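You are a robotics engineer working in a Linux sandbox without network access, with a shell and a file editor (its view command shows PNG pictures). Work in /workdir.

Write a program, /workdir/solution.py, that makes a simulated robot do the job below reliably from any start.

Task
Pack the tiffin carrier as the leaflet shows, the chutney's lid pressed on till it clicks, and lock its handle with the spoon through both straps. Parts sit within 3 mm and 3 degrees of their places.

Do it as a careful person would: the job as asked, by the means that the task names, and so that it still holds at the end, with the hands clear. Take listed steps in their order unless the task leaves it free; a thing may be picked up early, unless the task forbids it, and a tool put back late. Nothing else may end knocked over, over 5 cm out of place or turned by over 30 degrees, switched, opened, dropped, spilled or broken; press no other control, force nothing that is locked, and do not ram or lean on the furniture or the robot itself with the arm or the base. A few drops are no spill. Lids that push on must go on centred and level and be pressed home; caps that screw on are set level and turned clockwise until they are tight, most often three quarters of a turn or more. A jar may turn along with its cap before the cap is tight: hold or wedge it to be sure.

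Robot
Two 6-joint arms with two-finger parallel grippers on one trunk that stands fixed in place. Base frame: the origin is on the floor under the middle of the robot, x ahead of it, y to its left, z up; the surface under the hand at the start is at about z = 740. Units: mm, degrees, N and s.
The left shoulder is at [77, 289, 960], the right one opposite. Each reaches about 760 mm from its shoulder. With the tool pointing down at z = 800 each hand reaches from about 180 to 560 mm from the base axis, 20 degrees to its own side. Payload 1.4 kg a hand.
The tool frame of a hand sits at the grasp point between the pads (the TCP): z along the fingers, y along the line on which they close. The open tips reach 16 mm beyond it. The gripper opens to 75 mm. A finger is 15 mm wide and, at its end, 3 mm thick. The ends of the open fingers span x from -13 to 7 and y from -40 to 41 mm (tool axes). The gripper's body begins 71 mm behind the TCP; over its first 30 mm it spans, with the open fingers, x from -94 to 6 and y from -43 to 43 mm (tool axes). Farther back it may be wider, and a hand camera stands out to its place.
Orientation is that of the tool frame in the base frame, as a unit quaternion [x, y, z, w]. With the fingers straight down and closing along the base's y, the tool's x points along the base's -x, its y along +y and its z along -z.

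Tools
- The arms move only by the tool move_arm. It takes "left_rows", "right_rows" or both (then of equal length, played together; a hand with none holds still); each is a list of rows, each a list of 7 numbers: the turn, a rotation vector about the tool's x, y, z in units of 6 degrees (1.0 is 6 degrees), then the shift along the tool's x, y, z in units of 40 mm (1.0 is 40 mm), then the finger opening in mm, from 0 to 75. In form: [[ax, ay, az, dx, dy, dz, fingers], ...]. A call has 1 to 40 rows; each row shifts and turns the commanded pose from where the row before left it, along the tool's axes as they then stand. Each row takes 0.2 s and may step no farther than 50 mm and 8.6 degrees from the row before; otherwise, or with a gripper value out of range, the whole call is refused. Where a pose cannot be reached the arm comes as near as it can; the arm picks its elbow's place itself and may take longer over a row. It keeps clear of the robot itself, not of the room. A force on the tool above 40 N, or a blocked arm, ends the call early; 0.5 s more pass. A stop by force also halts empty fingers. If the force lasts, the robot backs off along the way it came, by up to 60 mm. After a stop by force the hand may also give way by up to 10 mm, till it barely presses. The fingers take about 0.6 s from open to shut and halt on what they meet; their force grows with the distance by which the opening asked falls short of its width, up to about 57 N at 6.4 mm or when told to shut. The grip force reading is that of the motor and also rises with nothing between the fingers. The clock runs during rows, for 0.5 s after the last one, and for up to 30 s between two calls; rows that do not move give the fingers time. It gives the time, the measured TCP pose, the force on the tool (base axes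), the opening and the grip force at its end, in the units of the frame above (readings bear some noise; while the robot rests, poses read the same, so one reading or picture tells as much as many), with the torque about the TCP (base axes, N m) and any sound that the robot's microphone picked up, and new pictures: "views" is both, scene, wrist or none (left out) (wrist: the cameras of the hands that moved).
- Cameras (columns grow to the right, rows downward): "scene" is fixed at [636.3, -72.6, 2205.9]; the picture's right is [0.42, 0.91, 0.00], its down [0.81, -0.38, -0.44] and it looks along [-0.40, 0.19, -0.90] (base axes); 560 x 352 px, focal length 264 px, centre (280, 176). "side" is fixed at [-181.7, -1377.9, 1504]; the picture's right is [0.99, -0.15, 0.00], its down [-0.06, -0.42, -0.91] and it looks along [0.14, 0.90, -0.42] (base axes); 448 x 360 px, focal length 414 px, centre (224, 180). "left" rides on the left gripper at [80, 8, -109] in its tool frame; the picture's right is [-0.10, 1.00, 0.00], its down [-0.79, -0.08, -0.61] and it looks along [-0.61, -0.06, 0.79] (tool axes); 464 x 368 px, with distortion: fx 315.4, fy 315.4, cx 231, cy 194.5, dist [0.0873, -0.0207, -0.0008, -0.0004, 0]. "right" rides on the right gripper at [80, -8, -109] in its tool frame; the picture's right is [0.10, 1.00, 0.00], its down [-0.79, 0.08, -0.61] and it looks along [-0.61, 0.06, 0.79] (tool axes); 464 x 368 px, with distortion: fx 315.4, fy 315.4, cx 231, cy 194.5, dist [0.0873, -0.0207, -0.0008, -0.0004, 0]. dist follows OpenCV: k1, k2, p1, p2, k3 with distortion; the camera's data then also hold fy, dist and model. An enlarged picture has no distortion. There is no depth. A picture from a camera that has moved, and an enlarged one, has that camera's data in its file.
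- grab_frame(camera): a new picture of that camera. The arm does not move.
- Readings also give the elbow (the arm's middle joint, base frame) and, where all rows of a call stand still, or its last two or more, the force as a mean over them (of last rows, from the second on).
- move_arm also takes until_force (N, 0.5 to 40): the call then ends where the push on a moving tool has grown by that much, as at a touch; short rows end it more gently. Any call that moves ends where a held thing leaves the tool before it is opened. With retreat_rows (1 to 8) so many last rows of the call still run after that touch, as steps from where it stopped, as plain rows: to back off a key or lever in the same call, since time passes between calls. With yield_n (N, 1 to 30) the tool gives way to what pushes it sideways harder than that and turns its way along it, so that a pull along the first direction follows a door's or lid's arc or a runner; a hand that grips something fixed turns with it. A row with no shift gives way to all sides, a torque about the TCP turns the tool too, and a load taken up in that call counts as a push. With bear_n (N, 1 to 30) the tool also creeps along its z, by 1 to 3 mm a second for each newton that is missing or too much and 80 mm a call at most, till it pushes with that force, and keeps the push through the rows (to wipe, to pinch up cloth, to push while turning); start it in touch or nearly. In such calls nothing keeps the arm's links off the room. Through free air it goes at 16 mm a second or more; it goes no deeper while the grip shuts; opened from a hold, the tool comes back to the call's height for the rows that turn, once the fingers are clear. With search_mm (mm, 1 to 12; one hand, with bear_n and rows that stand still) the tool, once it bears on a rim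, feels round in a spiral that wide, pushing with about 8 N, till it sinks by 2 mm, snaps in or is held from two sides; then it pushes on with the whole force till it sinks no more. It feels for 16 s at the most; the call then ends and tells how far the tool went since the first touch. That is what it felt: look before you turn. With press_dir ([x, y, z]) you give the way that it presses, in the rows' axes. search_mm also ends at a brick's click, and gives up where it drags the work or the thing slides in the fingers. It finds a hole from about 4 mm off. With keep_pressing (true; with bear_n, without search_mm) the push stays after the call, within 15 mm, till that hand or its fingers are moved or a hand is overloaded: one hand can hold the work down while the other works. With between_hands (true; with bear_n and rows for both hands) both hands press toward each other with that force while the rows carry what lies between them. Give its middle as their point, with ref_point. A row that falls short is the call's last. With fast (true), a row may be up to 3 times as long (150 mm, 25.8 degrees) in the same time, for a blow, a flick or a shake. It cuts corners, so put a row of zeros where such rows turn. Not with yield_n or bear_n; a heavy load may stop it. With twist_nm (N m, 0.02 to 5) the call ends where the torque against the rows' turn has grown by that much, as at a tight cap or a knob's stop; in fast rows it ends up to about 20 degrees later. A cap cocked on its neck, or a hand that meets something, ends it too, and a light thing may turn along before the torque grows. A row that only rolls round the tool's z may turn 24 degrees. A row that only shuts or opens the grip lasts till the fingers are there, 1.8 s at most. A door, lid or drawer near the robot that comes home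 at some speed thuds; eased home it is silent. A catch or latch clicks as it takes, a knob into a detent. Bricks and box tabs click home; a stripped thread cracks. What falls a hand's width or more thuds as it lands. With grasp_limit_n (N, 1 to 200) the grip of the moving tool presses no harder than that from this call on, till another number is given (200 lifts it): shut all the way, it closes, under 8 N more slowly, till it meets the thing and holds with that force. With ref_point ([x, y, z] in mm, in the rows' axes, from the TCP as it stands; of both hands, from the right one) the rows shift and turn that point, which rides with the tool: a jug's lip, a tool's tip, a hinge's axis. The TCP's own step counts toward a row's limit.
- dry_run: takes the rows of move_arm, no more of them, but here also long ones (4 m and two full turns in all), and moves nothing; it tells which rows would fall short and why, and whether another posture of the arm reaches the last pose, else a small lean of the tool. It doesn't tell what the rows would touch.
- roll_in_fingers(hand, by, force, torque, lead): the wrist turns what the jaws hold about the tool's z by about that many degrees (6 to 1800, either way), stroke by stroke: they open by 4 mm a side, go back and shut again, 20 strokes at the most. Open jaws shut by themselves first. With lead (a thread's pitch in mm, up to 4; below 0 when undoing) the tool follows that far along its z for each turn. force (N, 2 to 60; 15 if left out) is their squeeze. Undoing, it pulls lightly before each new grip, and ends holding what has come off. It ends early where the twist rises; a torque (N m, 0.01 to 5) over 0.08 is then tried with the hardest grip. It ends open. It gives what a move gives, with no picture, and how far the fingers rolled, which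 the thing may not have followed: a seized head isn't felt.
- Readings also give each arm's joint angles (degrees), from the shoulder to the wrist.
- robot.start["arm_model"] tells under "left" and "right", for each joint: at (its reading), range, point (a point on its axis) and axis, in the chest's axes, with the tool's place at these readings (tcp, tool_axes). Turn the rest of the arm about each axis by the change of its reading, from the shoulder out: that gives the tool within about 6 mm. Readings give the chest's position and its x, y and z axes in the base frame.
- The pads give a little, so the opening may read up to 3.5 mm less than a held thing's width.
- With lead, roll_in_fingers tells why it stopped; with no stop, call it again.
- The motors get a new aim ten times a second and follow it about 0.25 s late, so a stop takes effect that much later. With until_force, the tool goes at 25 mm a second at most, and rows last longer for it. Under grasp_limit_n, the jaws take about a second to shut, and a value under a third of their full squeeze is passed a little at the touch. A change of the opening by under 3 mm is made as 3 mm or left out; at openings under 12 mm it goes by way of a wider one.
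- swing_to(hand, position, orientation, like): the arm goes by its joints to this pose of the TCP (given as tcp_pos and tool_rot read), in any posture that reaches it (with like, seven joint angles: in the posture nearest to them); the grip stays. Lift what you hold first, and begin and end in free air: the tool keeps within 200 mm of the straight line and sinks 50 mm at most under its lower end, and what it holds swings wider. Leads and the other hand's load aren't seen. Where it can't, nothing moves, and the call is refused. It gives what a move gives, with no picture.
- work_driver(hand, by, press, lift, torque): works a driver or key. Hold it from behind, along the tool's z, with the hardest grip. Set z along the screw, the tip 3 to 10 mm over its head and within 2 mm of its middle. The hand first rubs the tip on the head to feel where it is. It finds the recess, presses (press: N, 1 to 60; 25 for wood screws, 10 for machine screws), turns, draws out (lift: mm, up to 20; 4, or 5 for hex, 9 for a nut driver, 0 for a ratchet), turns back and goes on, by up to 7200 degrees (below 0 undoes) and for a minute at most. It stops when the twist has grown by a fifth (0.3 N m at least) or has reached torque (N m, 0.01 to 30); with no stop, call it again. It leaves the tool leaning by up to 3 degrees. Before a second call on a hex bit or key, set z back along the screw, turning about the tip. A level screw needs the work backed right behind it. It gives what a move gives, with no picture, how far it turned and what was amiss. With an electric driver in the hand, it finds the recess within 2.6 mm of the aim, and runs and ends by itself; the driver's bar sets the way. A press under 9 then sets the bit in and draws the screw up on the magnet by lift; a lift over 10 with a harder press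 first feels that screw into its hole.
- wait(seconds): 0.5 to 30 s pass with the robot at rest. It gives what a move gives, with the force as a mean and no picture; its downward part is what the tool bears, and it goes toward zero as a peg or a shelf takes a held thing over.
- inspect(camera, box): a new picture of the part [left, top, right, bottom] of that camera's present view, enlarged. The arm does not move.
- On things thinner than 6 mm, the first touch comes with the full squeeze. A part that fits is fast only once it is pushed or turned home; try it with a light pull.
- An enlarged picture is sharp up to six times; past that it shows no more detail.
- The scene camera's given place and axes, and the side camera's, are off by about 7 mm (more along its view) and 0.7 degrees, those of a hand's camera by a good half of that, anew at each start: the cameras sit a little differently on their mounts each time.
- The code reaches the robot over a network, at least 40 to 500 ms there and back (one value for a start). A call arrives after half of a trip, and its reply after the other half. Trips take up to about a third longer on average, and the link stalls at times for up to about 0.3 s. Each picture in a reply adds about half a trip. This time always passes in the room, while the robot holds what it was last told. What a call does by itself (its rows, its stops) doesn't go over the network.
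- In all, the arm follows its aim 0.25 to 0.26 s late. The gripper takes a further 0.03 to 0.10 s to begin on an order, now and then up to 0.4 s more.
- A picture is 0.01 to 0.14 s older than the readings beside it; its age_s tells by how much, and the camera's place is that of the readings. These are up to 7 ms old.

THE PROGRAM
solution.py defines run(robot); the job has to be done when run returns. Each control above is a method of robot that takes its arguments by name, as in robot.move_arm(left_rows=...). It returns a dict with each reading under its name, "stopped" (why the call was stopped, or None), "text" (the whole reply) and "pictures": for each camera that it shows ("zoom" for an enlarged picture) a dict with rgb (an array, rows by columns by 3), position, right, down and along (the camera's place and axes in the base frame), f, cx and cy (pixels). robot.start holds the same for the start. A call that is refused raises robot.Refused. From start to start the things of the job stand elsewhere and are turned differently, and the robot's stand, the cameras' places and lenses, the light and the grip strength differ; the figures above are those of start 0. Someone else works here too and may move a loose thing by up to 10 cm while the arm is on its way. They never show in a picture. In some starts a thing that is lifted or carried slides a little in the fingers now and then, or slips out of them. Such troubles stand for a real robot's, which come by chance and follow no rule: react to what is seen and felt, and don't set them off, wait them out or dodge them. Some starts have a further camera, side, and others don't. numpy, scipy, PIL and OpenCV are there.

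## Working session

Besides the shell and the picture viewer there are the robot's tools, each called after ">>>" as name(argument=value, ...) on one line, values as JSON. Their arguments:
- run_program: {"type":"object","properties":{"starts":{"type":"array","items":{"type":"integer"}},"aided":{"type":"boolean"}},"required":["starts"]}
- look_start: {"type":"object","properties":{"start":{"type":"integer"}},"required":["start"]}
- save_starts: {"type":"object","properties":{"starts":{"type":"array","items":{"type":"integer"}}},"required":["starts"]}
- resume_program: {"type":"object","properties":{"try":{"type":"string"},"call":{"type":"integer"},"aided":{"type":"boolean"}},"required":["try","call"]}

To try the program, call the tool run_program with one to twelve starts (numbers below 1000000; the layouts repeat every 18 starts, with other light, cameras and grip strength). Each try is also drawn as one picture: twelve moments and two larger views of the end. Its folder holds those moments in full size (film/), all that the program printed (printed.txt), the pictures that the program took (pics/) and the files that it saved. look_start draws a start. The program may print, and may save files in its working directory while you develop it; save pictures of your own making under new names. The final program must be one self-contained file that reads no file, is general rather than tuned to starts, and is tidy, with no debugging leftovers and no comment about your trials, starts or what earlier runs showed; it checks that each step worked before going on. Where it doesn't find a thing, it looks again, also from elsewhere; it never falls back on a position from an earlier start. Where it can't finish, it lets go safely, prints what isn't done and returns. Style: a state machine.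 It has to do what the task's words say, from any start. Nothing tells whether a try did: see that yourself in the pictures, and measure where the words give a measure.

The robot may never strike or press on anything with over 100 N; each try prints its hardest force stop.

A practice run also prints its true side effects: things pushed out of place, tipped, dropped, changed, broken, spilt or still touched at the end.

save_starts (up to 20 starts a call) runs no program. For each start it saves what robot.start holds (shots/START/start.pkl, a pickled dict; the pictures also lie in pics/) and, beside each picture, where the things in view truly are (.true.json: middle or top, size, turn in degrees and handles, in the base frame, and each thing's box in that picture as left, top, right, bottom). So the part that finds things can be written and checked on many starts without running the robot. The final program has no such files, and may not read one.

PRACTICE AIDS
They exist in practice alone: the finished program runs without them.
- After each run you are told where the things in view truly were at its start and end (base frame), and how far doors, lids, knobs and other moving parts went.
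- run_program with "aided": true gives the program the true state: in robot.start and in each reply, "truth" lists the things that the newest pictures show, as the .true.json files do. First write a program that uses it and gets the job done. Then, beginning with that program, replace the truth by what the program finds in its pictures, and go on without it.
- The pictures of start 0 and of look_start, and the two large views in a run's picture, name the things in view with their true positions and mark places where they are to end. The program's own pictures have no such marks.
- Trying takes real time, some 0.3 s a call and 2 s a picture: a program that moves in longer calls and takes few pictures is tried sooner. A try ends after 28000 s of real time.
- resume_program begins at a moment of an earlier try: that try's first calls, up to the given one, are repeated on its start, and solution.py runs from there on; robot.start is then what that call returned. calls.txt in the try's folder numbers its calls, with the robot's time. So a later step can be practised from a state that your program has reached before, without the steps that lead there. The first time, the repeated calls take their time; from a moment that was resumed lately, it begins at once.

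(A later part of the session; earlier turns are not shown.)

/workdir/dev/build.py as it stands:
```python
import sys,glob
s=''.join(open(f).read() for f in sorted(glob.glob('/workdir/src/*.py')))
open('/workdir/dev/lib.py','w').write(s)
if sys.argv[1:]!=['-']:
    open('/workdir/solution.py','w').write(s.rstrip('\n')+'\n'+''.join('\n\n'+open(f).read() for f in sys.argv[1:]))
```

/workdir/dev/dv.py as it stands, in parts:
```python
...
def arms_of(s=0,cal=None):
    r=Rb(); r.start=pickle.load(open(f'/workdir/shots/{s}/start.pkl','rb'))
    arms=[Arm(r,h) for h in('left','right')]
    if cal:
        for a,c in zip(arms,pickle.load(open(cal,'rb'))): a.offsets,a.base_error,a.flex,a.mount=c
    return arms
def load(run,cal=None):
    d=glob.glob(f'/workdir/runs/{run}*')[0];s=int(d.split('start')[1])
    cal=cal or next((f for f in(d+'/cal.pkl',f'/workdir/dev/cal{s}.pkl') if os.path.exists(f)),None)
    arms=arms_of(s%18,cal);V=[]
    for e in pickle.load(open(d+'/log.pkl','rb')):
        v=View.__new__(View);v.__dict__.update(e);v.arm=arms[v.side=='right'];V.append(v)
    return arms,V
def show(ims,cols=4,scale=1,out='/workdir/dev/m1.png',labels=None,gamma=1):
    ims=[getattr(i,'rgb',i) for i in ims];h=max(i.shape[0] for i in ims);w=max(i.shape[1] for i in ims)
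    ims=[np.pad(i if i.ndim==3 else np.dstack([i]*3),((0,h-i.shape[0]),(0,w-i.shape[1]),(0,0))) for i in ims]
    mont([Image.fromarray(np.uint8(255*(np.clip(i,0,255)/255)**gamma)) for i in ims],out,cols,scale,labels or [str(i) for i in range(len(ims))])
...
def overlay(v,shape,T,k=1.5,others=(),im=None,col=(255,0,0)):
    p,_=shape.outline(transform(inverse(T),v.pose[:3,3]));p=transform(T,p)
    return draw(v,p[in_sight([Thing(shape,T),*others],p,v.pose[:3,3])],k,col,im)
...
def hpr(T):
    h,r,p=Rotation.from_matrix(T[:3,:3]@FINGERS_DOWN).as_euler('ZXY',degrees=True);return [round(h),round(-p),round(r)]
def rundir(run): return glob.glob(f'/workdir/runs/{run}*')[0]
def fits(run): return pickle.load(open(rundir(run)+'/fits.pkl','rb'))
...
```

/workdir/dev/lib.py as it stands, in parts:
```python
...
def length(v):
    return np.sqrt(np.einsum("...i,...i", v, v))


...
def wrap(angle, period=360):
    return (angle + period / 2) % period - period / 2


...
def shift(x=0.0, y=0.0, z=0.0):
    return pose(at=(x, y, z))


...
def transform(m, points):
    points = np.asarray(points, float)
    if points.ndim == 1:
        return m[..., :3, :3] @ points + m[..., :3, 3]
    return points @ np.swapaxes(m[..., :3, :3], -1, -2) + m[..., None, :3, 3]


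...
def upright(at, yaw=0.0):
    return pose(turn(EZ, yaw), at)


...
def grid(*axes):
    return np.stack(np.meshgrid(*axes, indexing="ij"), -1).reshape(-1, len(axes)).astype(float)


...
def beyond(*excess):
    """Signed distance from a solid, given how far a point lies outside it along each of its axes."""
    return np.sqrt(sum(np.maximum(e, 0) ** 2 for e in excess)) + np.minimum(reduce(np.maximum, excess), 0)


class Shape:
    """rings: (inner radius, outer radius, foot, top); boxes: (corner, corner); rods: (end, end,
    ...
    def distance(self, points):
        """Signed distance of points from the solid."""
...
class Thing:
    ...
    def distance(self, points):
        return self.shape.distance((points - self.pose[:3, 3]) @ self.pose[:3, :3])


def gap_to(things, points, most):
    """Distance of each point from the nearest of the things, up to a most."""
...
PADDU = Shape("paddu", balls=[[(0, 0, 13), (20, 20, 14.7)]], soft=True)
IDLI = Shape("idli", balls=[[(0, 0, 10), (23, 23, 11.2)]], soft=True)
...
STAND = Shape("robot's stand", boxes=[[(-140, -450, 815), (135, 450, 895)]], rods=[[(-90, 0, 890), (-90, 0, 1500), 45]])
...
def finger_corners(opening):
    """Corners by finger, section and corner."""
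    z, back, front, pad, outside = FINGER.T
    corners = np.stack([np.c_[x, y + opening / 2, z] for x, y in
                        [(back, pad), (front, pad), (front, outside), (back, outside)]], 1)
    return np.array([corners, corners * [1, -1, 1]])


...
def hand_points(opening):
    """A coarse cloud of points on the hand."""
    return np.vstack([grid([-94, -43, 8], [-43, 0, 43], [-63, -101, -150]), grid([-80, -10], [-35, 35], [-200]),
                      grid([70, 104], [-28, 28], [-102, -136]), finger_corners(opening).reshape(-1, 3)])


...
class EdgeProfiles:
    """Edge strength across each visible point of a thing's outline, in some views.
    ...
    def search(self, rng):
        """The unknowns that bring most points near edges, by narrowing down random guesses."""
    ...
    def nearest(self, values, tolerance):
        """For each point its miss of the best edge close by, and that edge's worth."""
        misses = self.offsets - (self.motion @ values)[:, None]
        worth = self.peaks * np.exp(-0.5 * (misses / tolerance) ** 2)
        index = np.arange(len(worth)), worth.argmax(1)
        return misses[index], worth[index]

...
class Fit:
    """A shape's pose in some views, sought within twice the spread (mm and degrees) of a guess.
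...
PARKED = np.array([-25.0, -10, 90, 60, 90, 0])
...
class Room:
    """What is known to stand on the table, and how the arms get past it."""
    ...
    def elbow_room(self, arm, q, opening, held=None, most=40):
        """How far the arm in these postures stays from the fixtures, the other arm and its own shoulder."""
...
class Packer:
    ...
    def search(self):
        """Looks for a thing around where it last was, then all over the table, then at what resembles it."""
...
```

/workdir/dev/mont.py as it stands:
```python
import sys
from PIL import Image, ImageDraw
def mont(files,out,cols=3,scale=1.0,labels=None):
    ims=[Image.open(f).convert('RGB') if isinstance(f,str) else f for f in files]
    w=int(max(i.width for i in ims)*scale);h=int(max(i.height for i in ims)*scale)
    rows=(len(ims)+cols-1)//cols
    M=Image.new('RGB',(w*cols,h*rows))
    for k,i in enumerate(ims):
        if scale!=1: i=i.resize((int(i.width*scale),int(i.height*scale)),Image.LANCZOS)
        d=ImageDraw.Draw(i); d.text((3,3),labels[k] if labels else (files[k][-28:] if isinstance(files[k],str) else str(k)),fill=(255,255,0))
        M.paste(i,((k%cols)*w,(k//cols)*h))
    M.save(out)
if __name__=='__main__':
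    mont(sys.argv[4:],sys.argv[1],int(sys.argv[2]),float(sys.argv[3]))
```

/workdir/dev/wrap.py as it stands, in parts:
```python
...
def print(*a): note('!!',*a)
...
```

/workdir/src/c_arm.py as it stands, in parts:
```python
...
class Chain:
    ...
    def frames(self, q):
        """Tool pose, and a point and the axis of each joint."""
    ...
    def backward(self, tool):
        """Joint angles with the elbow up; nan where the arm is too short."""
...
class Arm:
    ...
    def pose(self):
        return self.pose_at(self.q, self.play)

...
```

```bash
cd /workdir/dev; export OMP_NUM_THREADS=1 OPENBLAS_NUM_THREADS=1; grep -E "fingers|!!" ../runs/027_start0/trace.txt | cut -c1-100; python3 - <<'E'
from dv import *
arms,V=load('027');F=fits('027');ims=[]
for k,S in((0,PADDU),(1,IDLI)):
  T=F[k]['pose'];n=F[k]['views'][0];c,r=S.balls[0]
  for v in V[n+1:n+5]:
    w=min(v.width/2+.4,r[0]);sh=Shape('p',balls=[[c,(r[0],w,r[2])]],soft=True);P=upright(T[:3,3],0.)
    f=Fit(sh,P,[v],[1,1,.01,0,0,0]);e=EdgeProfiles(sh,f.pose,[v],np.ones(6),pose(at=transform(f.pose,sh.middle)),(),0);m,wt=e.nearest(np.zeros(7),3)
    s=length(e.motion[:,:3]);N=e.motion[:,:3]/s[:,None]*np.sign(e.motion[:,6:]);d=m/s*np.sign(e.motion[:,6]);a=np.degrees(np.arctan2(N[:,1],np.sign(N[:,0])*np.hypot(N[:,0],N[:,2])))
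    print(v.width,f.pose[:3,3]-T[:3,3],np.array([np.median(np.r_[d[abs(wrap(a-k,360))<16],9,-9]) for k in range(-180,180,30)]).round(1));ims.append(overlay(v,sh,f.pose,1)[70:300,90:380])
show(ims,4,1.1)
E
cd ..; sed -i 's/for sh,xy,pitch in((PADDU.*/for sh,xy,pitch in():/' dev/e11.py; python3 dev/build.py dev/util.py dev/e11.py dev/wrap.py
```

```text
3 fingers r (51,) 50.9 0.0
20 !! move_arm stopped in row 5 (right hand): the held thing left the tool; the commanded pose is no
21 fingers r (34.4, 3) 32.9 5.5
23 fingers r (31, 3) 32.9 5.8
25 fingers r (51,) 50.9 0.0
31 fingers r (56,) 56.0 0.1
45 fingers r (40.4, 3) 43.4 2.2
47 fingers r (37, 3) 43.4 3.0
49 fingers r (56,) 56.3 0.1
55 fingers r (46,) 46.3 0.0
50.9 [-0.41  0.22 -0.  ] [ 0.  -0.  -0.2 -0.  -0.2 -0.2  0.  -0.   0.  -0.2 -0.2 -0.1]
32.9 [-0.23  0.39 -0.  ] [ 0.   0.2 -0.1  0.   0.2 -0.2 -0.   0.1  0.4  0.  -0.1 -0. ]
32.9 [-0.25  0.36  0.  ] [ 0.   0.2 -0.1  0.   0.1 -0.2  0.   0.1  0.4  0.  -0.1 -0. ]
50.9 [-0.32  0.41 -0.  ] [ 0.   0.  -0.2  0.  -0.2 -0.2  0.  -0.   0.  -0.2 -0.3 -0. ]
56.0 [-0.01 -0.15  0.  ] [ 0.2  0.2 -0.  -0.3 -0.   0.3  0.3  0.1  0.3 -0.2 -0.2  0.2]
43.4 [-0.2   0.92  0.  ] [0.2 0.3 0.5 0.  0.1 0.2 0.3 0.3 0.  0.  0.4 0.2]
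43.4 [-0.2   0.93  0.  ] [0.2 0.3 0.5 0.  0.1 0.2 0.3 0.2 0.  0.  0.4 0.3]
56.3 [-0.24  0.87  0.  ] [ 0.2  0.2  0.  -0.2 -0.1  0.3  0.3  0.2 -0.1 -0.2 -0.1  0.2]
```

>>> run_program(starts=[0])

```text
start 0: the program ran to its end; ended at 54 s after 271 calls; force stops 0; side effects: none; picture: runs/028_start0/film.png
truly, at the start (base frame, mm): carrier frame middle [400.0, 45.0, 824.0], turned -77.0 degrees; tiffin tin middle [242.0, 222.0, 763.0], turned 77.0 degrees; tiffin tin middle [258.0, 403.0, 763.0], turned 105.0 degrees; tiffin tin middle [424.0, 420.0, 763.0], turned 96.0 degrees; shallow tiffin lid middle [396.0, 254.0, 748.0], turned 90.0 degrees; fried paddu dumpling middle [223.0, -103.0, 757.0], turned -90.0 degrees; fried paddu dumpling middle [301.0, -208.0, 757.0], turned -8.0 degrees; fried paddu dumpling middle [393.0, -349.0, 753.0], turned -135.0 degrees; fried paddu dumpling middle [550.0, -273.0, 753.0], turned 15.0 degrees; small idli middle [297.0, -79.0, 754.0], turned 14.0 degrees; small idli middle [204.0, -273.0, 754.0], turned 3.0 degrees; small idli middle [391.0, -93.0, 754.0], turned -115.0 degrees; boondi laddu middle [376.0, -195.0, 759.0], turned 169.0 degrees; boondi laddu middle [503.0, -190.0, 755.0], turned 53.0 degrees; chutney cup middle [225.0, 79.0, 754.0], turned 62.0 degrees; carrier handle middle [558.0, 207.0, 763.0], turned 84.0 degrees
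truly, at the end (base frame, mm): carrier frame middle [400.0, 45.0, 824.0], turned -77.0 degrees; tiffin tin middle [242.0, 222.0, 763.0], turned 77.0 degrees; tiffin tin middle [258.0, 403.0, 763.0], turned 105.0 degrees; tiffin tin middle [424.0, 420.0, 763.0], turned 96.0 degrees; shallow tiffin lid middle [396.0, 254.0, 748.0], turned 90.0 degrees; fried paddu dumpling middle [223.0, -103.0, 757.0], turned -90.0 degrees; fried paddu dumpling middle [301.0, -208.0, 757.0], turned -8.0 degrees; fried paddu dumpling middle [393.0, -349.0, 753.0], turned -135.0 degrees; fried paddu dumpling middle [550.0, -273.0, 753.0], turned 15.0 degrees; small idli middle [297.0, -79.0, 754.0], turned 14.0 degrees; small idli middle [204.0, -273.0, 754.0], turned 3.0 degrees; small idli middle [391.0, -93.0, 754.0], turned -115.0 degrees; boondi laddu middle [376.0, -195.0, 759.0], turned 169.0 degrees; boondi laddu middle [503.0, -190.0, 755.0], turned 53.0 degrees; chutney cup middle [225.0, 79.0, 754.0], turned 62.0 degrees; carrier handle middle [558.0, 207.0, 763.0], turned 84.0 degrees
```

```bash
cd /workdir/dev; export OMP_NUM_THREADS=1 OPENBLAS_NUM_THREADS=1; cat > t21.py <<'E'
from dv import *
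import re,collections
R=pickle.load(open(rundir('028')+'/dry.pkl','rb'))
print(collections.Counter(re.sub(r'[\d.]+ (mm|deg)','N',r[2])[:230] for r in R).most_common(9))
E
python3 t21.py
```

```text
[("left hand would fall short: row 2 (row 2: the arm would meet the robot's body; short by N and Nrees; no clear posture reaches the last pose from here)", 93), ("right hand would fall short: row 2 (row 2: the arm would meet the robot's body; short by N and Nrees; no clear posture reaches the last pose from here)", 88), ('every row is in reach', 61), ("left hand would fall short: row 2 (row 2: the arm would meet the robot's body; short by N and Nrees; no clear posture reaches the last pose from here; it does with the tool turned by [-9.0, 9.0, -7.0] degrees about the base axes)", 1), ('left hand would fall short: row 2 (row 2: joint 6 at its end (1 is at the shoulder); short by N and Nrees; no clear posture reaches the last pose from here; it does with the tool turned by [0.0, 14.0, -5.0] degrees about the base ', 1), ("left hand would fall short: row 2 (row 2: the arm would meet the robot's body; short by N and Nrees; no clear posture reaches the last pose from here; it does with the tool turned by [21.0, 22.0, 0.0] degrees about the base axes)", 1), ("left hand would fall short: row 2 (row 2: the arm would meet the robot's body; short by N and Nrees; no clear posture reaches the last pose from here; it does with the tool turned by [-4.0, 14.0, 2.0] degrees about the base axes)", 1), ('left hand would fall short: row 2 (row 2: joint 6 at its end (1 is at the shoulder); short by N and Nrees; no clear posture reaches the last pose from here; it does with the tool turned by [-5.0, 14.0, -4.0] degrees about the base', 1), ("left hand would fall short: row 2 (row 2: the arm would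 meet the robot's body; short by N and Nrees; no clear posture reaches the last pose from here; it does with the tool turned by [-29.0, 5.0, -3.0] degrees about the base axes)", 1)]
```

```bash
cd /workdir/dev; export OMP_NUM_THREADS=1 OPENBLAS_NUM_THREADS=1; cat > t21.py <<'E'
from dv import *
import re,collections
R=pickle.load(open(rundir('028')+'/dry.pkl','rb'));arms=arms_of(0);room=Room(arms);room.fixtures=room.fixtures[:1]
for a in arms: a.q=PARKED.copy()
D=[]
for side,T,txt in R:
    m=re.search(r"row 2 \(row 2: the arm would meet the robot's body; short by ([\d.]+)",txt);a=arms[side=='right']
    if m or txt.startswith('every'):
        E=shift(-170+(float(m[1]) if m else 0),0,0)@T;q=a.chain.backward(E)
        D.append((bool(m),a,E,q,room.elbow_room(a,q[None],50,most=99)[0],gap_to(room.fixtures,transform(E,hand_points(50)),99).min()))
if __name__=='__main__':
  for hit in(1,0): print(hit,np.percentile([d[4] for d in D if d[0]==hit],[0,10,25,50,75,90,100]))
  for d in sorted([d for d in D if d[0]],key=lambda d:-d[4])[:60:3]:
    P=transform(d[2],hand_points(50));print(d[1].side[0],d[2][:3,3].round(),hpr(d[2]),'%.0f %.0f'%d[4:],P[P[:,0].argmin()].round(),d[3].round())
E
python3 t21.py
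```

```text
1 [-39.09 -22.75 -13.12   5.15  14.6   21.89  28.35]
0 [-27.81 -22.57 -17.63 -10.28  -1.56   5.44  15.15]
r [174.  56. 840.] [1, -13, 0] 28 29 [ 96.  83. 963.] [61. 38. 89. 59. 78. 60.]
r [249. -54. 761.] [143, 21, 0] 27 28 [163. -53. 843.] [ 49.  28. 124.  30.  69. -94.]
r [ 214. -354.  782.] [84, -3, 0] 26 28 [ 163. -354.  835.] [ -1.  -2. 160.  22.  93. -84.]
l [247. 203. 790.] [-111, -12, 0] 25 26 [161. 122. 839.] [ 47.  14. 142.  29. 101. -64.]
l [211. 412. 771.] [75, -7, 0] 24 25 [160. 330. 884.] [-46.  18. 141.  27.  87.  29.]
l [213. 214. 766.] [-91, 12, 0] 23 25 [160. 134. 837.] [ 32.   3. 158.  13.  80. -59.]
r [219.  39. 777.] [108, 40, 0] 23 24 [159.  59. 879.] [ 56.  26. 130.  -4.  60. -44.]
r [209.  62. 817.] [85, -2, 0] 22 23 [158.  59. 870.] [ 70.  45.  80.  57.  91. -16.]
r [ 190. -180.  866.] [-50, -10, 0] 21 23 [ 115. -133.  985.] [ 20. -10. 144.  50.  80.  70.]
r [ 204. -329.  821.] [71, -10, 0] 20 21 [ 150. -400.  940.] [ 13.  -5. 152.  39.  99. -57.]
l [217. 178. 810.] [-76, 21, 0] 18 20 [155. 313. 900.] [ 34. -10. 155.  18.  76. -40.]
l [172. 460. 867.] [-10, 5, 0] 18 20 [ 53. 453. 993.] [-48.  -9. 139.  48.  86. -58.]
l [203. 190. 820.] [-108, 43, 0] 17 19 [144. 175. 923.] [  11.   -4.  153.   38.   48. -100.]
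l [200. 377. 804.] [-47, -6, 0] 17 18 [116. 426. 916.] [-10.  -0. 152.  32.  95. -57.]
l [200. 196. 826.] [62, -4, 0] 16 18 [130. 124. 936.] [ 18.  -9. 151.  38.  86.  80.]
l [182. 194. 835.] [15, 9, 0] 15 17 [ 55. 189. 953.] [ 36. -15. 151.  38.  97.  51.]
r [304.  73. 786.] [12, 24, 0] 15 16 [151.  69. 868.] [ 59.  41.  95.  27. 107.  45.]
l [172. 117. 874.] [-12, 13, 0] 14 16 [ 37. 117. 983.] [ 57. -10. 137.  44.  99.  45.]
r [277.  -6. 761.] [9, 9, 0] 14 15 [150.   2. 879.] [ 52.  37. 108.  29.  96.  42.]
l [189. 409. 872.] [93, 20, 0] 13 15 [135. 476. 954.] [-36. -25. 148.  46. 107.  56.]
```

```bash
cd /workdir/dev; export OMP_NUM_THREADS=1 OPENBLAS_NUM_THREADS=1; cat > t22.py <<'E'
from t21 import *
from scipy.optimize import least_squares
H=[d for d in D if d[0]];E=np.array([d[2] for d in D]);hit=np.array([d[0] for d in D])
groups={'finger':finger_corners(50).reshape(-1,3),'finger75':finger_corners(75).reshape(-1,3),'palm':grid([-94,-43,8],[-43,0,43],[-63,-82,-101]),'cam':grid([70,104],[-28,28],[-102,-136]),'motor':grid([-77,-11],[-33,33],[-110,-150,-200])}
G={k:STAND.distance(transform(E,p)).min(1) for k,p in groups.items()}
for i in np.flatnonzero(hit)[np.argsort(E[hit,1,3])][::3]:
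    print(D[i][1].side[0],E[i,:3,3].round().astype(int),hpr(E[i]),*['%.0f'%g[i] for g in G.values()],'q2 %.0f'%D[i][3][2])
E
python3 t22.py | tr -s ' '
```

```text
r [ 189 -480 764] [-128, 44, 0] 13 5 18 111 42 q2 147
r [ 152 -445 866] [-39, 1, 0] 11 20 35 71 85 q2 138
r [ 257 -412 772] [-40, 12, 0] 72 64 73 5 90 q2 146
r [ 187 -393 857] [-36, -6, 0] 23 15 36 71 86 q2 137
r [ 210 -371 764] [52, 6, 0] 25 15 29 -6 48 q2 158
r [ 225 -360 834] [-27, 4, 0] 54 49 59 32 91 q2 145
r [ 184 -352 875] [54, 35, 0] 2 -0 27 4 76 q2 150
r [ 204 -329 821] [71, -10, 0] 21 9 29 47 57 q2 152
r [ 173 -308 928] [79, 30, 0] 20 16 84 70 134 q2 140
r [ 207 -293 816] [97, 25, 0] 16 5 28 58 51 q2 155
r [ 175 -282 905] [-49, 9, 0] 16 8 71 95 121 q2 145
r [ 193 -259 857] [64, -2, 0] 15 4 30 66 79 q2 146
r [ 235 -248 928] [33, 34, 0] 80 75 91 60 136 q2 147
r [ 214 -239 831] [-15, 24, 0] 31 28 30 -12 56 q2 160
r [ 189 -212 876] [47, -4, 0] 24 15 49 88 100 q2 136
r [ 188 -182 874] [132, 20, 0] 13 5 53 112 98 q2 143
l [ 175 -179 873] [-36, 39, 0] -3 -3 22 -7 71 q2 89
r [ 205 -169 843] [41, 20, 0] 16 8 20 7 61 q2 153
r [ 218 -142 816] [133, 16, 0] -2 -2 8 128 57 q2 142
l [ 166 -120 867] [-6, 36, 0] -0 -0 18 -6 68 q2 89
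r [ 173 -112 788] [6, -5, 0] 29 28 31 1 56 q2 135
l [ 196 -105 845] [-104, 45, 0] 19 8 32 64 59 q2 120
r [209 -81 789] [-48, 7, 0] 24 15 28 -18 48 q2 135
l [232 -76 787] [-105, 9, 0] 26 14 34 92 52 q2 91
l [213 -59 828] [-146, 6, 0] -8 -11 5 132 51 q2 95
r [202 -58 843] [92, -13, 0] 13 0 21 75 49 q2 105
r [209 -55 822] [56, 14, 0] 17 7 23 0 52 q2 130
l [187 -47 817] [-7, 17, 0] 17 15 16 -11 40 q2 108
l [192 -30 830] [-42, -2, 0] 18 10 24 39 64 q2 93
r [212 -24 812] [65, 7, 0] 24 12 31 7 54 q2 116
l [188 -10 854] [-40, 18, 0] 5 1 17 24 69 q2 118
l [215 -2 790] [-70, 9, 0] 25 14 31 13 47 q2 113
r [175 14 785] [-4, 1, 0] 26 25 27 -10 46 q2 113
l [196 24 850] [-78, 22, 0] 6 -3 17 14 66 q2 130
r [217 33 835] [105, -10, 0] 6 -6 14 86 44 q2 82
r [212 39 813] [78, 5, 0] 24 12 32 28 54 q2 96
r [208 50 767] [63, -8, 0] 27 16 35 8 56 q2 77
r [209 62 817] [85, -2, 0] 23 10 31 46 53 q2 80
l [192 71 836] [32, 11, 0] 14 8 17 21 60 q2 130
r [208 77 830] [80, 22, 0] 17 5 25 23 54 q2 107
r [193 95 795] [3, 19, 0] 24 23 15 -38 31 q2 95
l [172 117 874] [-12, 13, 0] 16 14 40 55 91 q2 137
l [209 129 833] [-99, -7, 0] 7 -5 15 73 47 q2 128
r [182 139 859] [-24, 15, 0] 12 7 24 37 76 q2 67
l [215 154 820] [48, 28, 0] 15 6 16 -34 39 q2 141
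r [186 167 848] [7, 37, 0] 3 3 2 -29 47 q2 75
r [191 177 869] [82, 33, 0] 8 0 24 8 74 q2 90
l [204 191 762] [-50, -2, 0] 25 16 32 -17 53 q2 145
l [200 196 826] [62, -4, 0] 18 7 25 40 60 q2 151
l [176 207 854] [12, -6, 0] 27 25 38 68 88 q2 143
l [193 213 853] [-66, -5, 0] 14 4 28 66 76 q2 140
l [178 223 837] [14, -8, 0] 28 25 34 53 79 q2 145
l [275 251 771] [50, 32, 0] 72 62 68 14 69 q2 154
l [184 281 909] [-55, 26, 0] 24 16 68 61 118 q2 148
l [273 283 803] [-131, -15, 0] 28 19 29 147 46 q2 156
l [233 295 829] [19, 20, 0] 51 47 51 -5 74 q2 158
l [192 310 899] [118, -14, 0] 15 7 43 131 92 q2 149
l [187 317 886] [-28, 40, 0] 14 10 34 2 82 q2 159
l [209 343 817] [92, 27, 0] 24 11 31 50 50 q2 157
l [171 354 926] [95, 44, 0] 17 15 70 38 118 q2 142
l [149 363 890] [-37, -11, 0] -10 -17 58 109 103 q2 146
l [273 375 765] [-3, 10, 0] 115 114 111 12 124 q2 145
l [196 397 862] [120, 13, 0] 10 3 40 97 86 q2 146
l [211 412 771] [75, -7, 0] 26 14 34 25 50 q2 141
l [180 439 827] [45, 20, 0] 2 -5 -1 -7 40 q2 157
```

```bash
cd /workdir/dev; export OMP_NUM_THREADS=1 OPENBLAS_NUM_THREADS=1; cat > t22.py <<'E'
from t21 import *
from scipy.optimize import least_squares
E=np.array([d[2] for d in D]);hit=np.array([d[0] for d in D]);J=np.array([d[1].chain.frames(d[3])[1] for d in D]);print(J[0],D[0][3])
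def terms(p):
    a=transform(E,np.linspace([p[0],0,p[1]],[-44,0,-150],30))
    t1=beyond(a[...,0]-p[2],np.maximum(p[3]-a[...,2],a[...,2]-p[4]),abs(a[...,1])-p[5])-p[6]
    own=np.concatenate([np.linspace(J[:,0],J[:,1],5,axis=1),np.linspace(J[:,1],J[:,2],14,axis=1)],1)
    t2=length(transform(E,[p[7],0,p[8]])[:,None]-own).min(1)-p[9]
    t3=length(a[:,:,None]-own[:,None]).min((1,2))-p[10]
    return np.array([t1,t2,t3])
def res(p):
    m=terms(p).min(0);return np.where(hit,m,np.minimum(m,0))
best=None
for k in range(12):
    p0=np.array([-44,-50,120,830,880,430,85,80,-110,80,110])+np.random.default_rng(k).normal(size=11)*12
    s=least_squares(res,p0,loss='soft_l1',f_scale=2)
    if best is None or s.cost<best.cost: best=s
print(best.x.round(),best.cost);r=res(best.x);w=terms(best.x).argmin(0)
for k in range(3): print(k,(hit&(w==k)).sum(),np.percentile(r[hit&(w==k)],[0,5,25,50,75,95,100]) if (hit&(w==k)).any() else '')
for i in np.argsort(-r)[:10]: print(D[i][1].side[0],E[i,:3,3].round().astype(int),hpr(E[i]),terms(best.x)[:,i].round(),D[i][3].round())
E
python3 t22.py | tr -s ' '
```

```text
[[ 60. 300. 919.1 ]
 [ 64.04 280.39 960. ]
 [ 96.39 122.92 1169.37]
 [ 146.85 -121.88 1135.42]
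 [ 156.9 -170.64 1067.91]
 [ 151.66 -137.08 1027.31]] [78.37 37.52 74. 60.16 92.71 17.88]Traceback (most recent call last):
  File "/workdir/dev/t22.py", line 16, in <module>
    s=least_squares(res,p0,loss='soft_l1',f_scale=2)
    return func(*args, **kwargs)
    vector_fun = VectorFunction(
        fun_wrapped,
    ...<6 lines>...
        workers=workers
    )
    self._update_fun()
    ~~~~~~~~~~~~~~~~^^
    self.f = self.fun_wrapped(xp_copy(self.x))
             ~~~~~~~~~~~~~~~~^^^^^^^^^^^^^^^^^
    return np.atleast_1d(self.fun(x))
                         ~~~~~~~~^^^
    return self.f(x, *self.args, **self.kwargs)
           ~~~~~~^^^^^^^^^^^^^^^^^^^^^^^^^^^^^^
  File "/workdir/dev/t22.py", line 12, in res
    m=terms(p).min(0);return np.where(hit,m,np.minimum(m,0))
      ~~~~~^^^
  File "/workdir/dev/t22.py", line 10, in terms
    return np.array([t1,t2,t3])
           ~~~~~~~~^^^^^^^^^^^^
ValueError: setting an array element with a sequence. The requested array has an inhomogeneous shape after 2 dimensions. The detected shape was (3, 256) + inhomogeneous part.
```

```bash
cd /workdir; wc -l src/*; cat src/a_geometry.py src/b_shapes.py src/bb_parts.py
```

```text
   119 src/a_geometry.py
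   131 src/b_shapes.py
    72 src/bb_parts.py
   304 src/c_arm.py
    87 src/d_view.py
   109 src/e_fit.py
   137 src/f_calibrate.py
   161 src/g_find.py
   225 src/h_room.py
   196 src/i_plan.py
   122 src/j_hands.py
   393 src/k_packer.py
  2056 total
"""Packs a tiffin carrier as its leaflet shows and locks the handle with the spoon."""
import itertools
from collections import Counter
from contextlib import contextmanager, suppress
from functools import cached_property, reduce
from typing import NamedTuple

import cv2
import numpy as np
from scipy import ndimage
from scipy.spatial.transform import Rotation


class Setback(Exception):
    """A step did not work out and has to be taken up afresh."""


# ----------------------------------------------------------------------------------------------
# Geometry (mm and degrees; poses are 4 x 4 matrices, and most functions also take stacks of them)
# ----------------------------------------------------------------------------------------------

EX, EY, EZ = np.eye(3)
FINGERS_DOWN = np.diag([-1.0, 1.0, -1.0])
TABLE_Z = 740.0


def length(v):
    return np.sqrt(np.einsum("...i,...i", v, v))


def unit(v):
    return v / np.maximum(length(v), 1e-12)[..., None]


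def wrap(angle, period=360):
    return (angle + period / 2) % period - period / 2


def skew(v):
    m = np.zeros(v.shape + (3,))
    m[..., 0, 1], m[..., 0, 2], m[..., 1, 2] = -v[..., 2], v[..., 1], -v[..., 0]
    return m - np.swapaxes(m, -1, -2)


def turn(axis, angle):
    """Rotation matrix about a unit axis."""
    k, a = skew(np.asarray(axis, float)), np.radians(angle)[..., None, None]
    return np.eye(3) + np.sin(a) * k + (1 - np.cos(a)) * (k @ k)


def from_rotvec(v):
    v = np.asarray(v, float)
    return turn(unit(v), length(v))


def to_rotvec(rot):
    return Rotation.from_matrix(rot).as_rotvec(degrees=True)


def pose(rot=np.eye(3), at=(0, 0, 0)):
    at = np.asarray(at, float)
    m = np.zeros(np.broadcast_shapes(rot.shape[:-2], at.shape[:-1]) + (4, 4))
    m[..., :3, :3], m[..., :3, 3], m[..., 3, 3] = rot, at, 1
    return m


def shift(x=0.0, y=0.0, z=0.0):
    return pose(at=(x, y, z))


def inverse(m):
    rot = np.swapaxes(m[..., :3, :3], -1, -2)
    return pose(rot, -(rot @ m[..., :3, 3:])[..., 0])


def transform(m, points):
    points = np.asarray(points, float)
    if points.ndim == 1:
        return m[..., :3, :3] @ points + m[..., :3, 3]
    return points @ np.swapaxes(m[..., :3, :3], -1, -2) + m[..., None, :3, 3]


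def nudged(m, twist):
    """The pose shifted by twist[:3] and turned by twist[3:] about its own origin."""
    return pose(from_rotvec(twist[..., 3:]) @ m[:3, :3], m[:3, 3] + twist[..., :3])


def twist_between(a, b):
    rot = b[..., :3, :3] @ np.swapaxes(a[..., :3, :3], -1, -2)
    return np.concatenate([b[..., :3, 3] - a[..., :3, 3], to_rotvec(rot)], -1)


def heading_of(v):
    return np.degrees(np.arctan2(v[..., 1], v[..., 0]))


def tilt_of(m):
    return np.degrees(np.arccos(np.clip(m[..., 2, 2], -1, 1)))


def upright(at, yaw=0.0):
    return pose(turn(EZ, yaw), at)


def turned_like(at, other):
    """The pose turned about its own z axis to where it is nearest to another."""
    rot = at[:3, :3].T @ other[:3, :3]
    return at @ upright(np.zeros(3), np.degrees(np.arctan2(rot[1, 0] - rot[0, 1], rot[0, 0] + rot[1, 1])))


def hand_rotation(heading, pitch=0.0, roll=0.0):
    """A hand whose camera faces the heading, its fingers leaning that way by the pitch."""
    return turn(EZ, heading) @ turn(EX, roll) @ turn(-EY, pitch) @ FINGERS_DOWN


def grid(*axes):
    return np.stack(np.meshgrid(*axes, indexing="ij"), -1).reshape(-1, len(axes)).astype(float)


# ----------------------------------------------------------------------------------------------
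# Shapes: solids for clearances and outlines for finding things. Origins are under their middles.
# ----------------------------------------------------------------------------------------------

def around(count):
    angles = np.linspace(0, 2 * np.pi, count, endpoint=False)
    return np.c_[np.cos(angles), np.sin(angles), np.zeros(count)]


def along(a, b, spacing):
    count = max(1, round(length(np.subtract(b, a)) / spacing))
    return np.linspace(a, b, 2 * count + 1)[1::2]


def beyond(*excess):
    """Signed distance from a solid, given how far a point lies outside it along each of its axes."""
    return np.sqrt(sum(np.maximum(e, 0) ** 2 for e in excess)) + np.minimum(reduce(np.maximum, excess), 0)


class Shape:
    """rings: (inner radius, outer radius, foot, top); boxes: (corner, corner); rods: (end, end,
    radius); balls, a little flat below and above: (middle, radii). Sharp edges are circles:
    (radius, height) and lines: corners."""

    def __init__(self, name, rings=(), boxes=(), rods=(), balls=(), circles=(), lines=(), spacing=4, soft=False):
        self.name, self.rings, self.soft = name, rings, soft
        self.boxes = [np.sort(np.array(box, float), axis=0) for box in boxes]
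        self.rods = [(np.array(a, float), np.array(b, float), radius) for a, b, radius in rods]
        self.balls = [np.array(ball, float) for ball in balls]
        self.edges = []
        for radius, z in circles:
            spokes = around(int(32 + radius))
            self.edges.append((radius * spokes + z * EZ, np.cross(EZ, spokes)))
        for a, b in (pair for line in lines for pair in itertools.pairwise(np.array(line, float))):
            self.edges.append((along(a, b, spacing * np.clip(length(b - a) / 40, 0.4, 2)), unit(b - a)))
        skin = [outer * around(int(8 + outer)) + z * EZ for _, outer, foot, top in rings
                for z in np.linspace(top, foot, 1 + int((top - foot + 12) / 18))]
        skin += [(inner or outer / 2) * around(int(8 + 2.5 * inner)) + top * EZ for inner, outer, _, top in rings]
        skin += [grid(*(np.linspace(a, b, 2 + int((b - a) / 9)) for a, b in box.T)) for box in self.boxes]
        skin += [along(a, b, 8) + radius * way for a, b, radius in self.rods for way in (EY, -EY, EZ)]
        globe = np.vstack([np.cos(a) * around(int(1 + 27 * np.cos(a))) + np.sin(a) * EZ
                           for a in np.radians([-90, -40, 0, 18, 36, 54, 72])])
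        self.skin = np.vstack(skin + [middle + radii * globe for middle, radii in self.balls])
        self.middle = (self.skin.min(0) + self.skin.max(0)) / 2
        self.size, self.top = length(self.skin - self.middle).max(), self.skin[:, 2].max()
        self.radius = length(self.skin[:, :2]).max()

    def distance(self, points):
        """Signed distance of points from the solid."""
        x, y, z = np.moveaxis(points, -1, 0)
        r, gaps = np.hypot(x, y), []
        for inner, outer, foot, top in self.rings:
            gaps.append(beyond(np.maximum((inner or -outer) - r, r - outer), np.maximum(foot - z, z - top)))
        for box in self.boxes:
            gaps.append(beyond(*(np.maximum(a - v, v - b) for v, (a, b) in zip((x, y, z), box.T))))
        for a, b, radius in self.rods:
            way = unit(b - a)
            s = (points - a) @ way
            gaps.append(beyond(length(points - a - s[..., None] * way) - radius, np.maximum(-s, s - length(b - a))))
        for middle, radii in self.balls:
            scaled = (points - middle) / radii + 1e-9
            level = length(scaled)
            gaps.append(level * (level - 1) / length(scaled / radii))
        return np.min(gaps, axis=0)

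    def outline(self, eye):
        """Points on the edges and silhouettes as seen from the eye, with their tangents."""
        parts = list(self.edges)
        for a, b, radius in self.rods:
            side = radius * unit(np.cross(b - a, eye - a))
            parts += [(along(a, b, 4) + way * side, unit(b - a)) for way in (1, -1)]
        for middle, radii in self.balls:
            toward = (eye - middle) / radii
            far, first = length(toward), unit(np.cross(toward, [1, 0.01, 0]))
            spokes = around(64)[:, :2] @ [first, np.cross(toward / far, first)]
            rim = toward / far**2 + np.sqrt(1 - far**-2) * spokes
            tangents, flat = np.cross(toward, spokes), middle[2] / radii[2]
            cut = np.abs(rim[:, 2]) > flat
            rim[cut] = np.c_[np.sqrt(1 - flat**2) * unit(rim[cut, :2]), flat * np.sign(rim[cut, 2])]
            tangents[cut] = np.cross(EZ, rim[cut])
            parts.append((middle + radii * rim, unit(radii * tangents)))
        return np.vstack([p for p, _ in parts]), np.vstack([t + 0 * p for p, t in parts])


def both_ends(items):
    """Corners or ends of items at +x, and their mirror images at -x."""
    return [[np.multiply(p, [way, 1, 1]) if np.ndim(p) else p for p in item] for way in (1, -1) for item in items]


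class Thing:
    """A shape at a pose."""

    def __init__(self, shape, at):
        self.shape, self.pose = shape, at

    @property
    def middle(self):
        return transform(self.pose, self.shape.middle)

    @property
    def skin(self):
        return transform(self.pose, self.shape.skin)

    def distance(self, points):
        return self.shape.distance((points - self.pose[:3, 3]) @ self.pose[:3, :3])


def gap_to(things, points, most):
    """Distance of each point from the nearest of the things, up to a most."""
    gaps = np.full(points.shape[:-1], float(most))
    squares = np.einsum("...i,...i", points, points)
    for thing in things:
        middle = thing.middle
        near = squares - 2 * points @ middle + middle @ middle < (thing.shape.size + most) ** 2
        if near.any():
            gaps[near] = np.minimum(gaps[near], thing.distance(points[near]))
    return gaps


def in_sight(things, points, eye):
    """Which points the eye sees past the things."""
    ways, ends = unit(eye - points), length(eye - points)
    gone, clear = np.full(ends.shape, 0.6), np.ones(ends.shape, bool)
    for count in range(36):
        going = clear & (gone < ends)
        gaps = gap_to(things, (points + gone[..., None] * ways)[going], 40)
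        clear[going] = gaps > -0.12
        gone[going] += np.maximum(gaps + 0.3, 0.6 + 0.03 * count)
    return clear


def rectangle(x0, x1, half_width, z):
    return [(x0, -half_width, z), (x1, -half_width, z), (x1, half_width, z), (x0, half_width, z), (x0, -half_width, z)]


def strap_face(x):
    side = [(x, 11, 8), (x, 11, 140), (x, 11, 161.3), (x, 6, 168)]
    hole = [(x, -6.2, 150), (x, -6.2, 158), (x, 6.2, 158), (x, 6.2, 150), (x, -6.2, 150)]
    return [side + [(x, -y, z) for x, y, z in side[::-1]], hole]


FRAME = Shape("frame", rings=[(0, 65, 0, 3), (58, 61, 2, 7)],
              boxes=both_ends([[(62.2, -11, 0), (64.8, 11, 150)], [(62.2, -11, 150), (64.8, -6.2, 161.3)],
                               [(62.2, 6.2, 150), (64.8, 11, 161.3)], [(62.2, -8, 158), (64.8, 8, 165)],
                               [(62.2, -6, 165), (64.8, 6, 168)]]),
              circles=[(65, 3)], lines=both_ends(strap_face(62.2) + strap_face(64.8)))
FRAME_FOOT = Shape("frame's foot", rings=FRAME.rings, circles=[(65, 3), (61, 7), (58, 7)])
STRAP_EDGES = Shape("straps", rings=FRAME.rings, lines=both_ends(strap_face(63.5)), spacing=6)
TIN = Shape("tin", rings=[(0, 56.2, 0, 5), (57.2, 60, 5.6, 46.8)], circles=[(59.4, 47), (57.8, 47), (60, 5.6)])
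LID = Shape("lid", rings=[(0, 56.2, 0, 5), (57.2, 60, 5.6, 16.8)], circles=[(59.4, 17), (57.8, 17), (60, 5.6)])
CUP = Shape("chutney cup", rings=[(0, 22, 0, 25), (20.8, 22, 25, 27.9)], circles=[(21.9, 27.8), (20.9, 27.8), (22, 0.3)])
CAP = Shape("chutney lid", rings=[(0, 23.3, 0, 11.4), (23, 24, 0, 10.6), (24, 24.8, 0, 2)],
            circles=[(24, 10.8), (24.8, 0.2)])
PADDU = Shape("paddu", balls=[[(0, 0, 13), (20, 20, 14.7)]], soft=True)
IDLI = Shape("idli", balls=[[(0, 0, 10), (23, 23, 11.2)]], soft=True)
LADDU = Shape("laddu", balls=[[(0, 0, 15), (16.9, 16.9, 16.9)]], soft=True)
HANDLE = Shape("handle",
               boxes=[[(-60.2, -17, 0), (60.2, 17, 3)]] + both_ends([
                   [(66.8, -17, 0), (74.5, 17, 3)], [(60.2, 12.4, 0), (66.8, 17, 3)], [(60.2, -17, 0), (66.8, -12.4, 3)]]),
               rods=[[(-38, 0, 38), (38, 0, 38), 9]] + both_ends([[(40, y, 3), (40, y, 22), 2] for y in (-11.5, 11.5)]),
               lines=[rectangle(-74.5, 74.5, 17, 3)] + both_ends([rectangle(60.2, 66.8, 12.4, 3)]))
# The spoon's origin is the point of its shaft that ends up over the middle of the carrier.
SPOON = Shape("spoon", boxes=[[(-84, -4, 0), (81, 4, 3)], [(-90.3, -1, 0.5), (-84, 1, 2.5)],
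                              [(84, -8, -1), (117, 8, 2.9)], [(91, -12, -4), (110, 12, 2.9)]],
              lines=[[(81, -4, 3), (-84, -4, 3), (-90.3, -1, 2.5), (-90.3, 1, 2.5), (-84, 4, 3), (81, 4, 3)],
                     [(-84, -4, 0), (81, -4, 0)], [(-84, 4, 0), (81, 4, 0)],
                     around(24)[1:] * [-20.3, 14, 0] + [100.5, 0, 3]])
REST = Shape("spoon rest", boxes=[[(-49, -18, 0), (49, 18, 4)]] + both_ends([[(49, -20, 0), (59, 20, 15)]]),
             lines=both_ends([rectangle(49, 59, 20, 15)]) + [[(-49, y, 4), (49, y, 4)] for y in (-18, 18)])

STAND = Shape("robot's stand", boxes=[[(-140, -450, 815), (135, 450, 895)]], rods=[[(-90, 0, 890), (-90, 0, 1500), 45]])
PALM = Shape("palm and camera", boxes=[[(-94, -43, -63), (8, 43, -101)], [(-44, -18, -112), (80, 18, -135)]],
             rods=[[(-44, 0, -100), (-44, 0, -200), 33], [(87, -28, -119), (87, 28, -119), 23]])
# Sections of a finger: z, x of its back and front, y of its pad and outside from the pad's end.
FINGER = np.array([[16, -6, 6.3, 0, 2], [0, -20, 6.5, 0, 5], [-9, -28, 6.8, 0, 6.5], [-20, -38, 7.2, 0.6, 11],
                   [-30, -47, 7.6, 1.2, 15.5], [-40, -59, 8, 1.8, 20], [-48, -76, 8.4, 2.4, 23.5],
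                   [-53, -94, 8.6, 2.7, 26], [-70, -94, 9, 3, 26]])


def finger_corners(opening):
    """Corners by finger, section and corner."""
    z, back, front, pad, outside = FINGER.T
    corners = np.stack([np.c_[x, y + opening / 2, z] for x, y in
                        [(back, pad), (front, pad), (front, outside), (back, outside)]], 1)
    return np.array([corners, corners * [1, -1, 1]])


def hand_distance(points, opening):
    """Signed distance of points in the tool frame from the hand."""
    x, y, z = np.moveaxis(points, -1, 0)
    back, front, pad, outside = (np.interp(-z, -FINGER[:, 0], column) for column in FINGER.T[1:])
    y = np.abs(y) - opening / 2
    fingers = beyond(np.maximum(0.75 * (back - x), x - front), np.maximum(pad - y, 0.95 * (y - outside)),
                     np.maximum(z - FINGER[0, 0], FINGER[-1, 0] - z))
    return np.minimum(fingers, PALM.distance(points))


def hand_points(opening):
    """A coarse cloud of points on the hand."""
    return np.vstack([grid([-94, -43, 8], [-43, 0, 43], [-63, -101, -150]), grid([-80, -10], [-35, 35], [-200]),
                      grid([70, 104], [-28, 28], [-102, -136]), finger_corners(opening).reshape(-1, 3)])
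```

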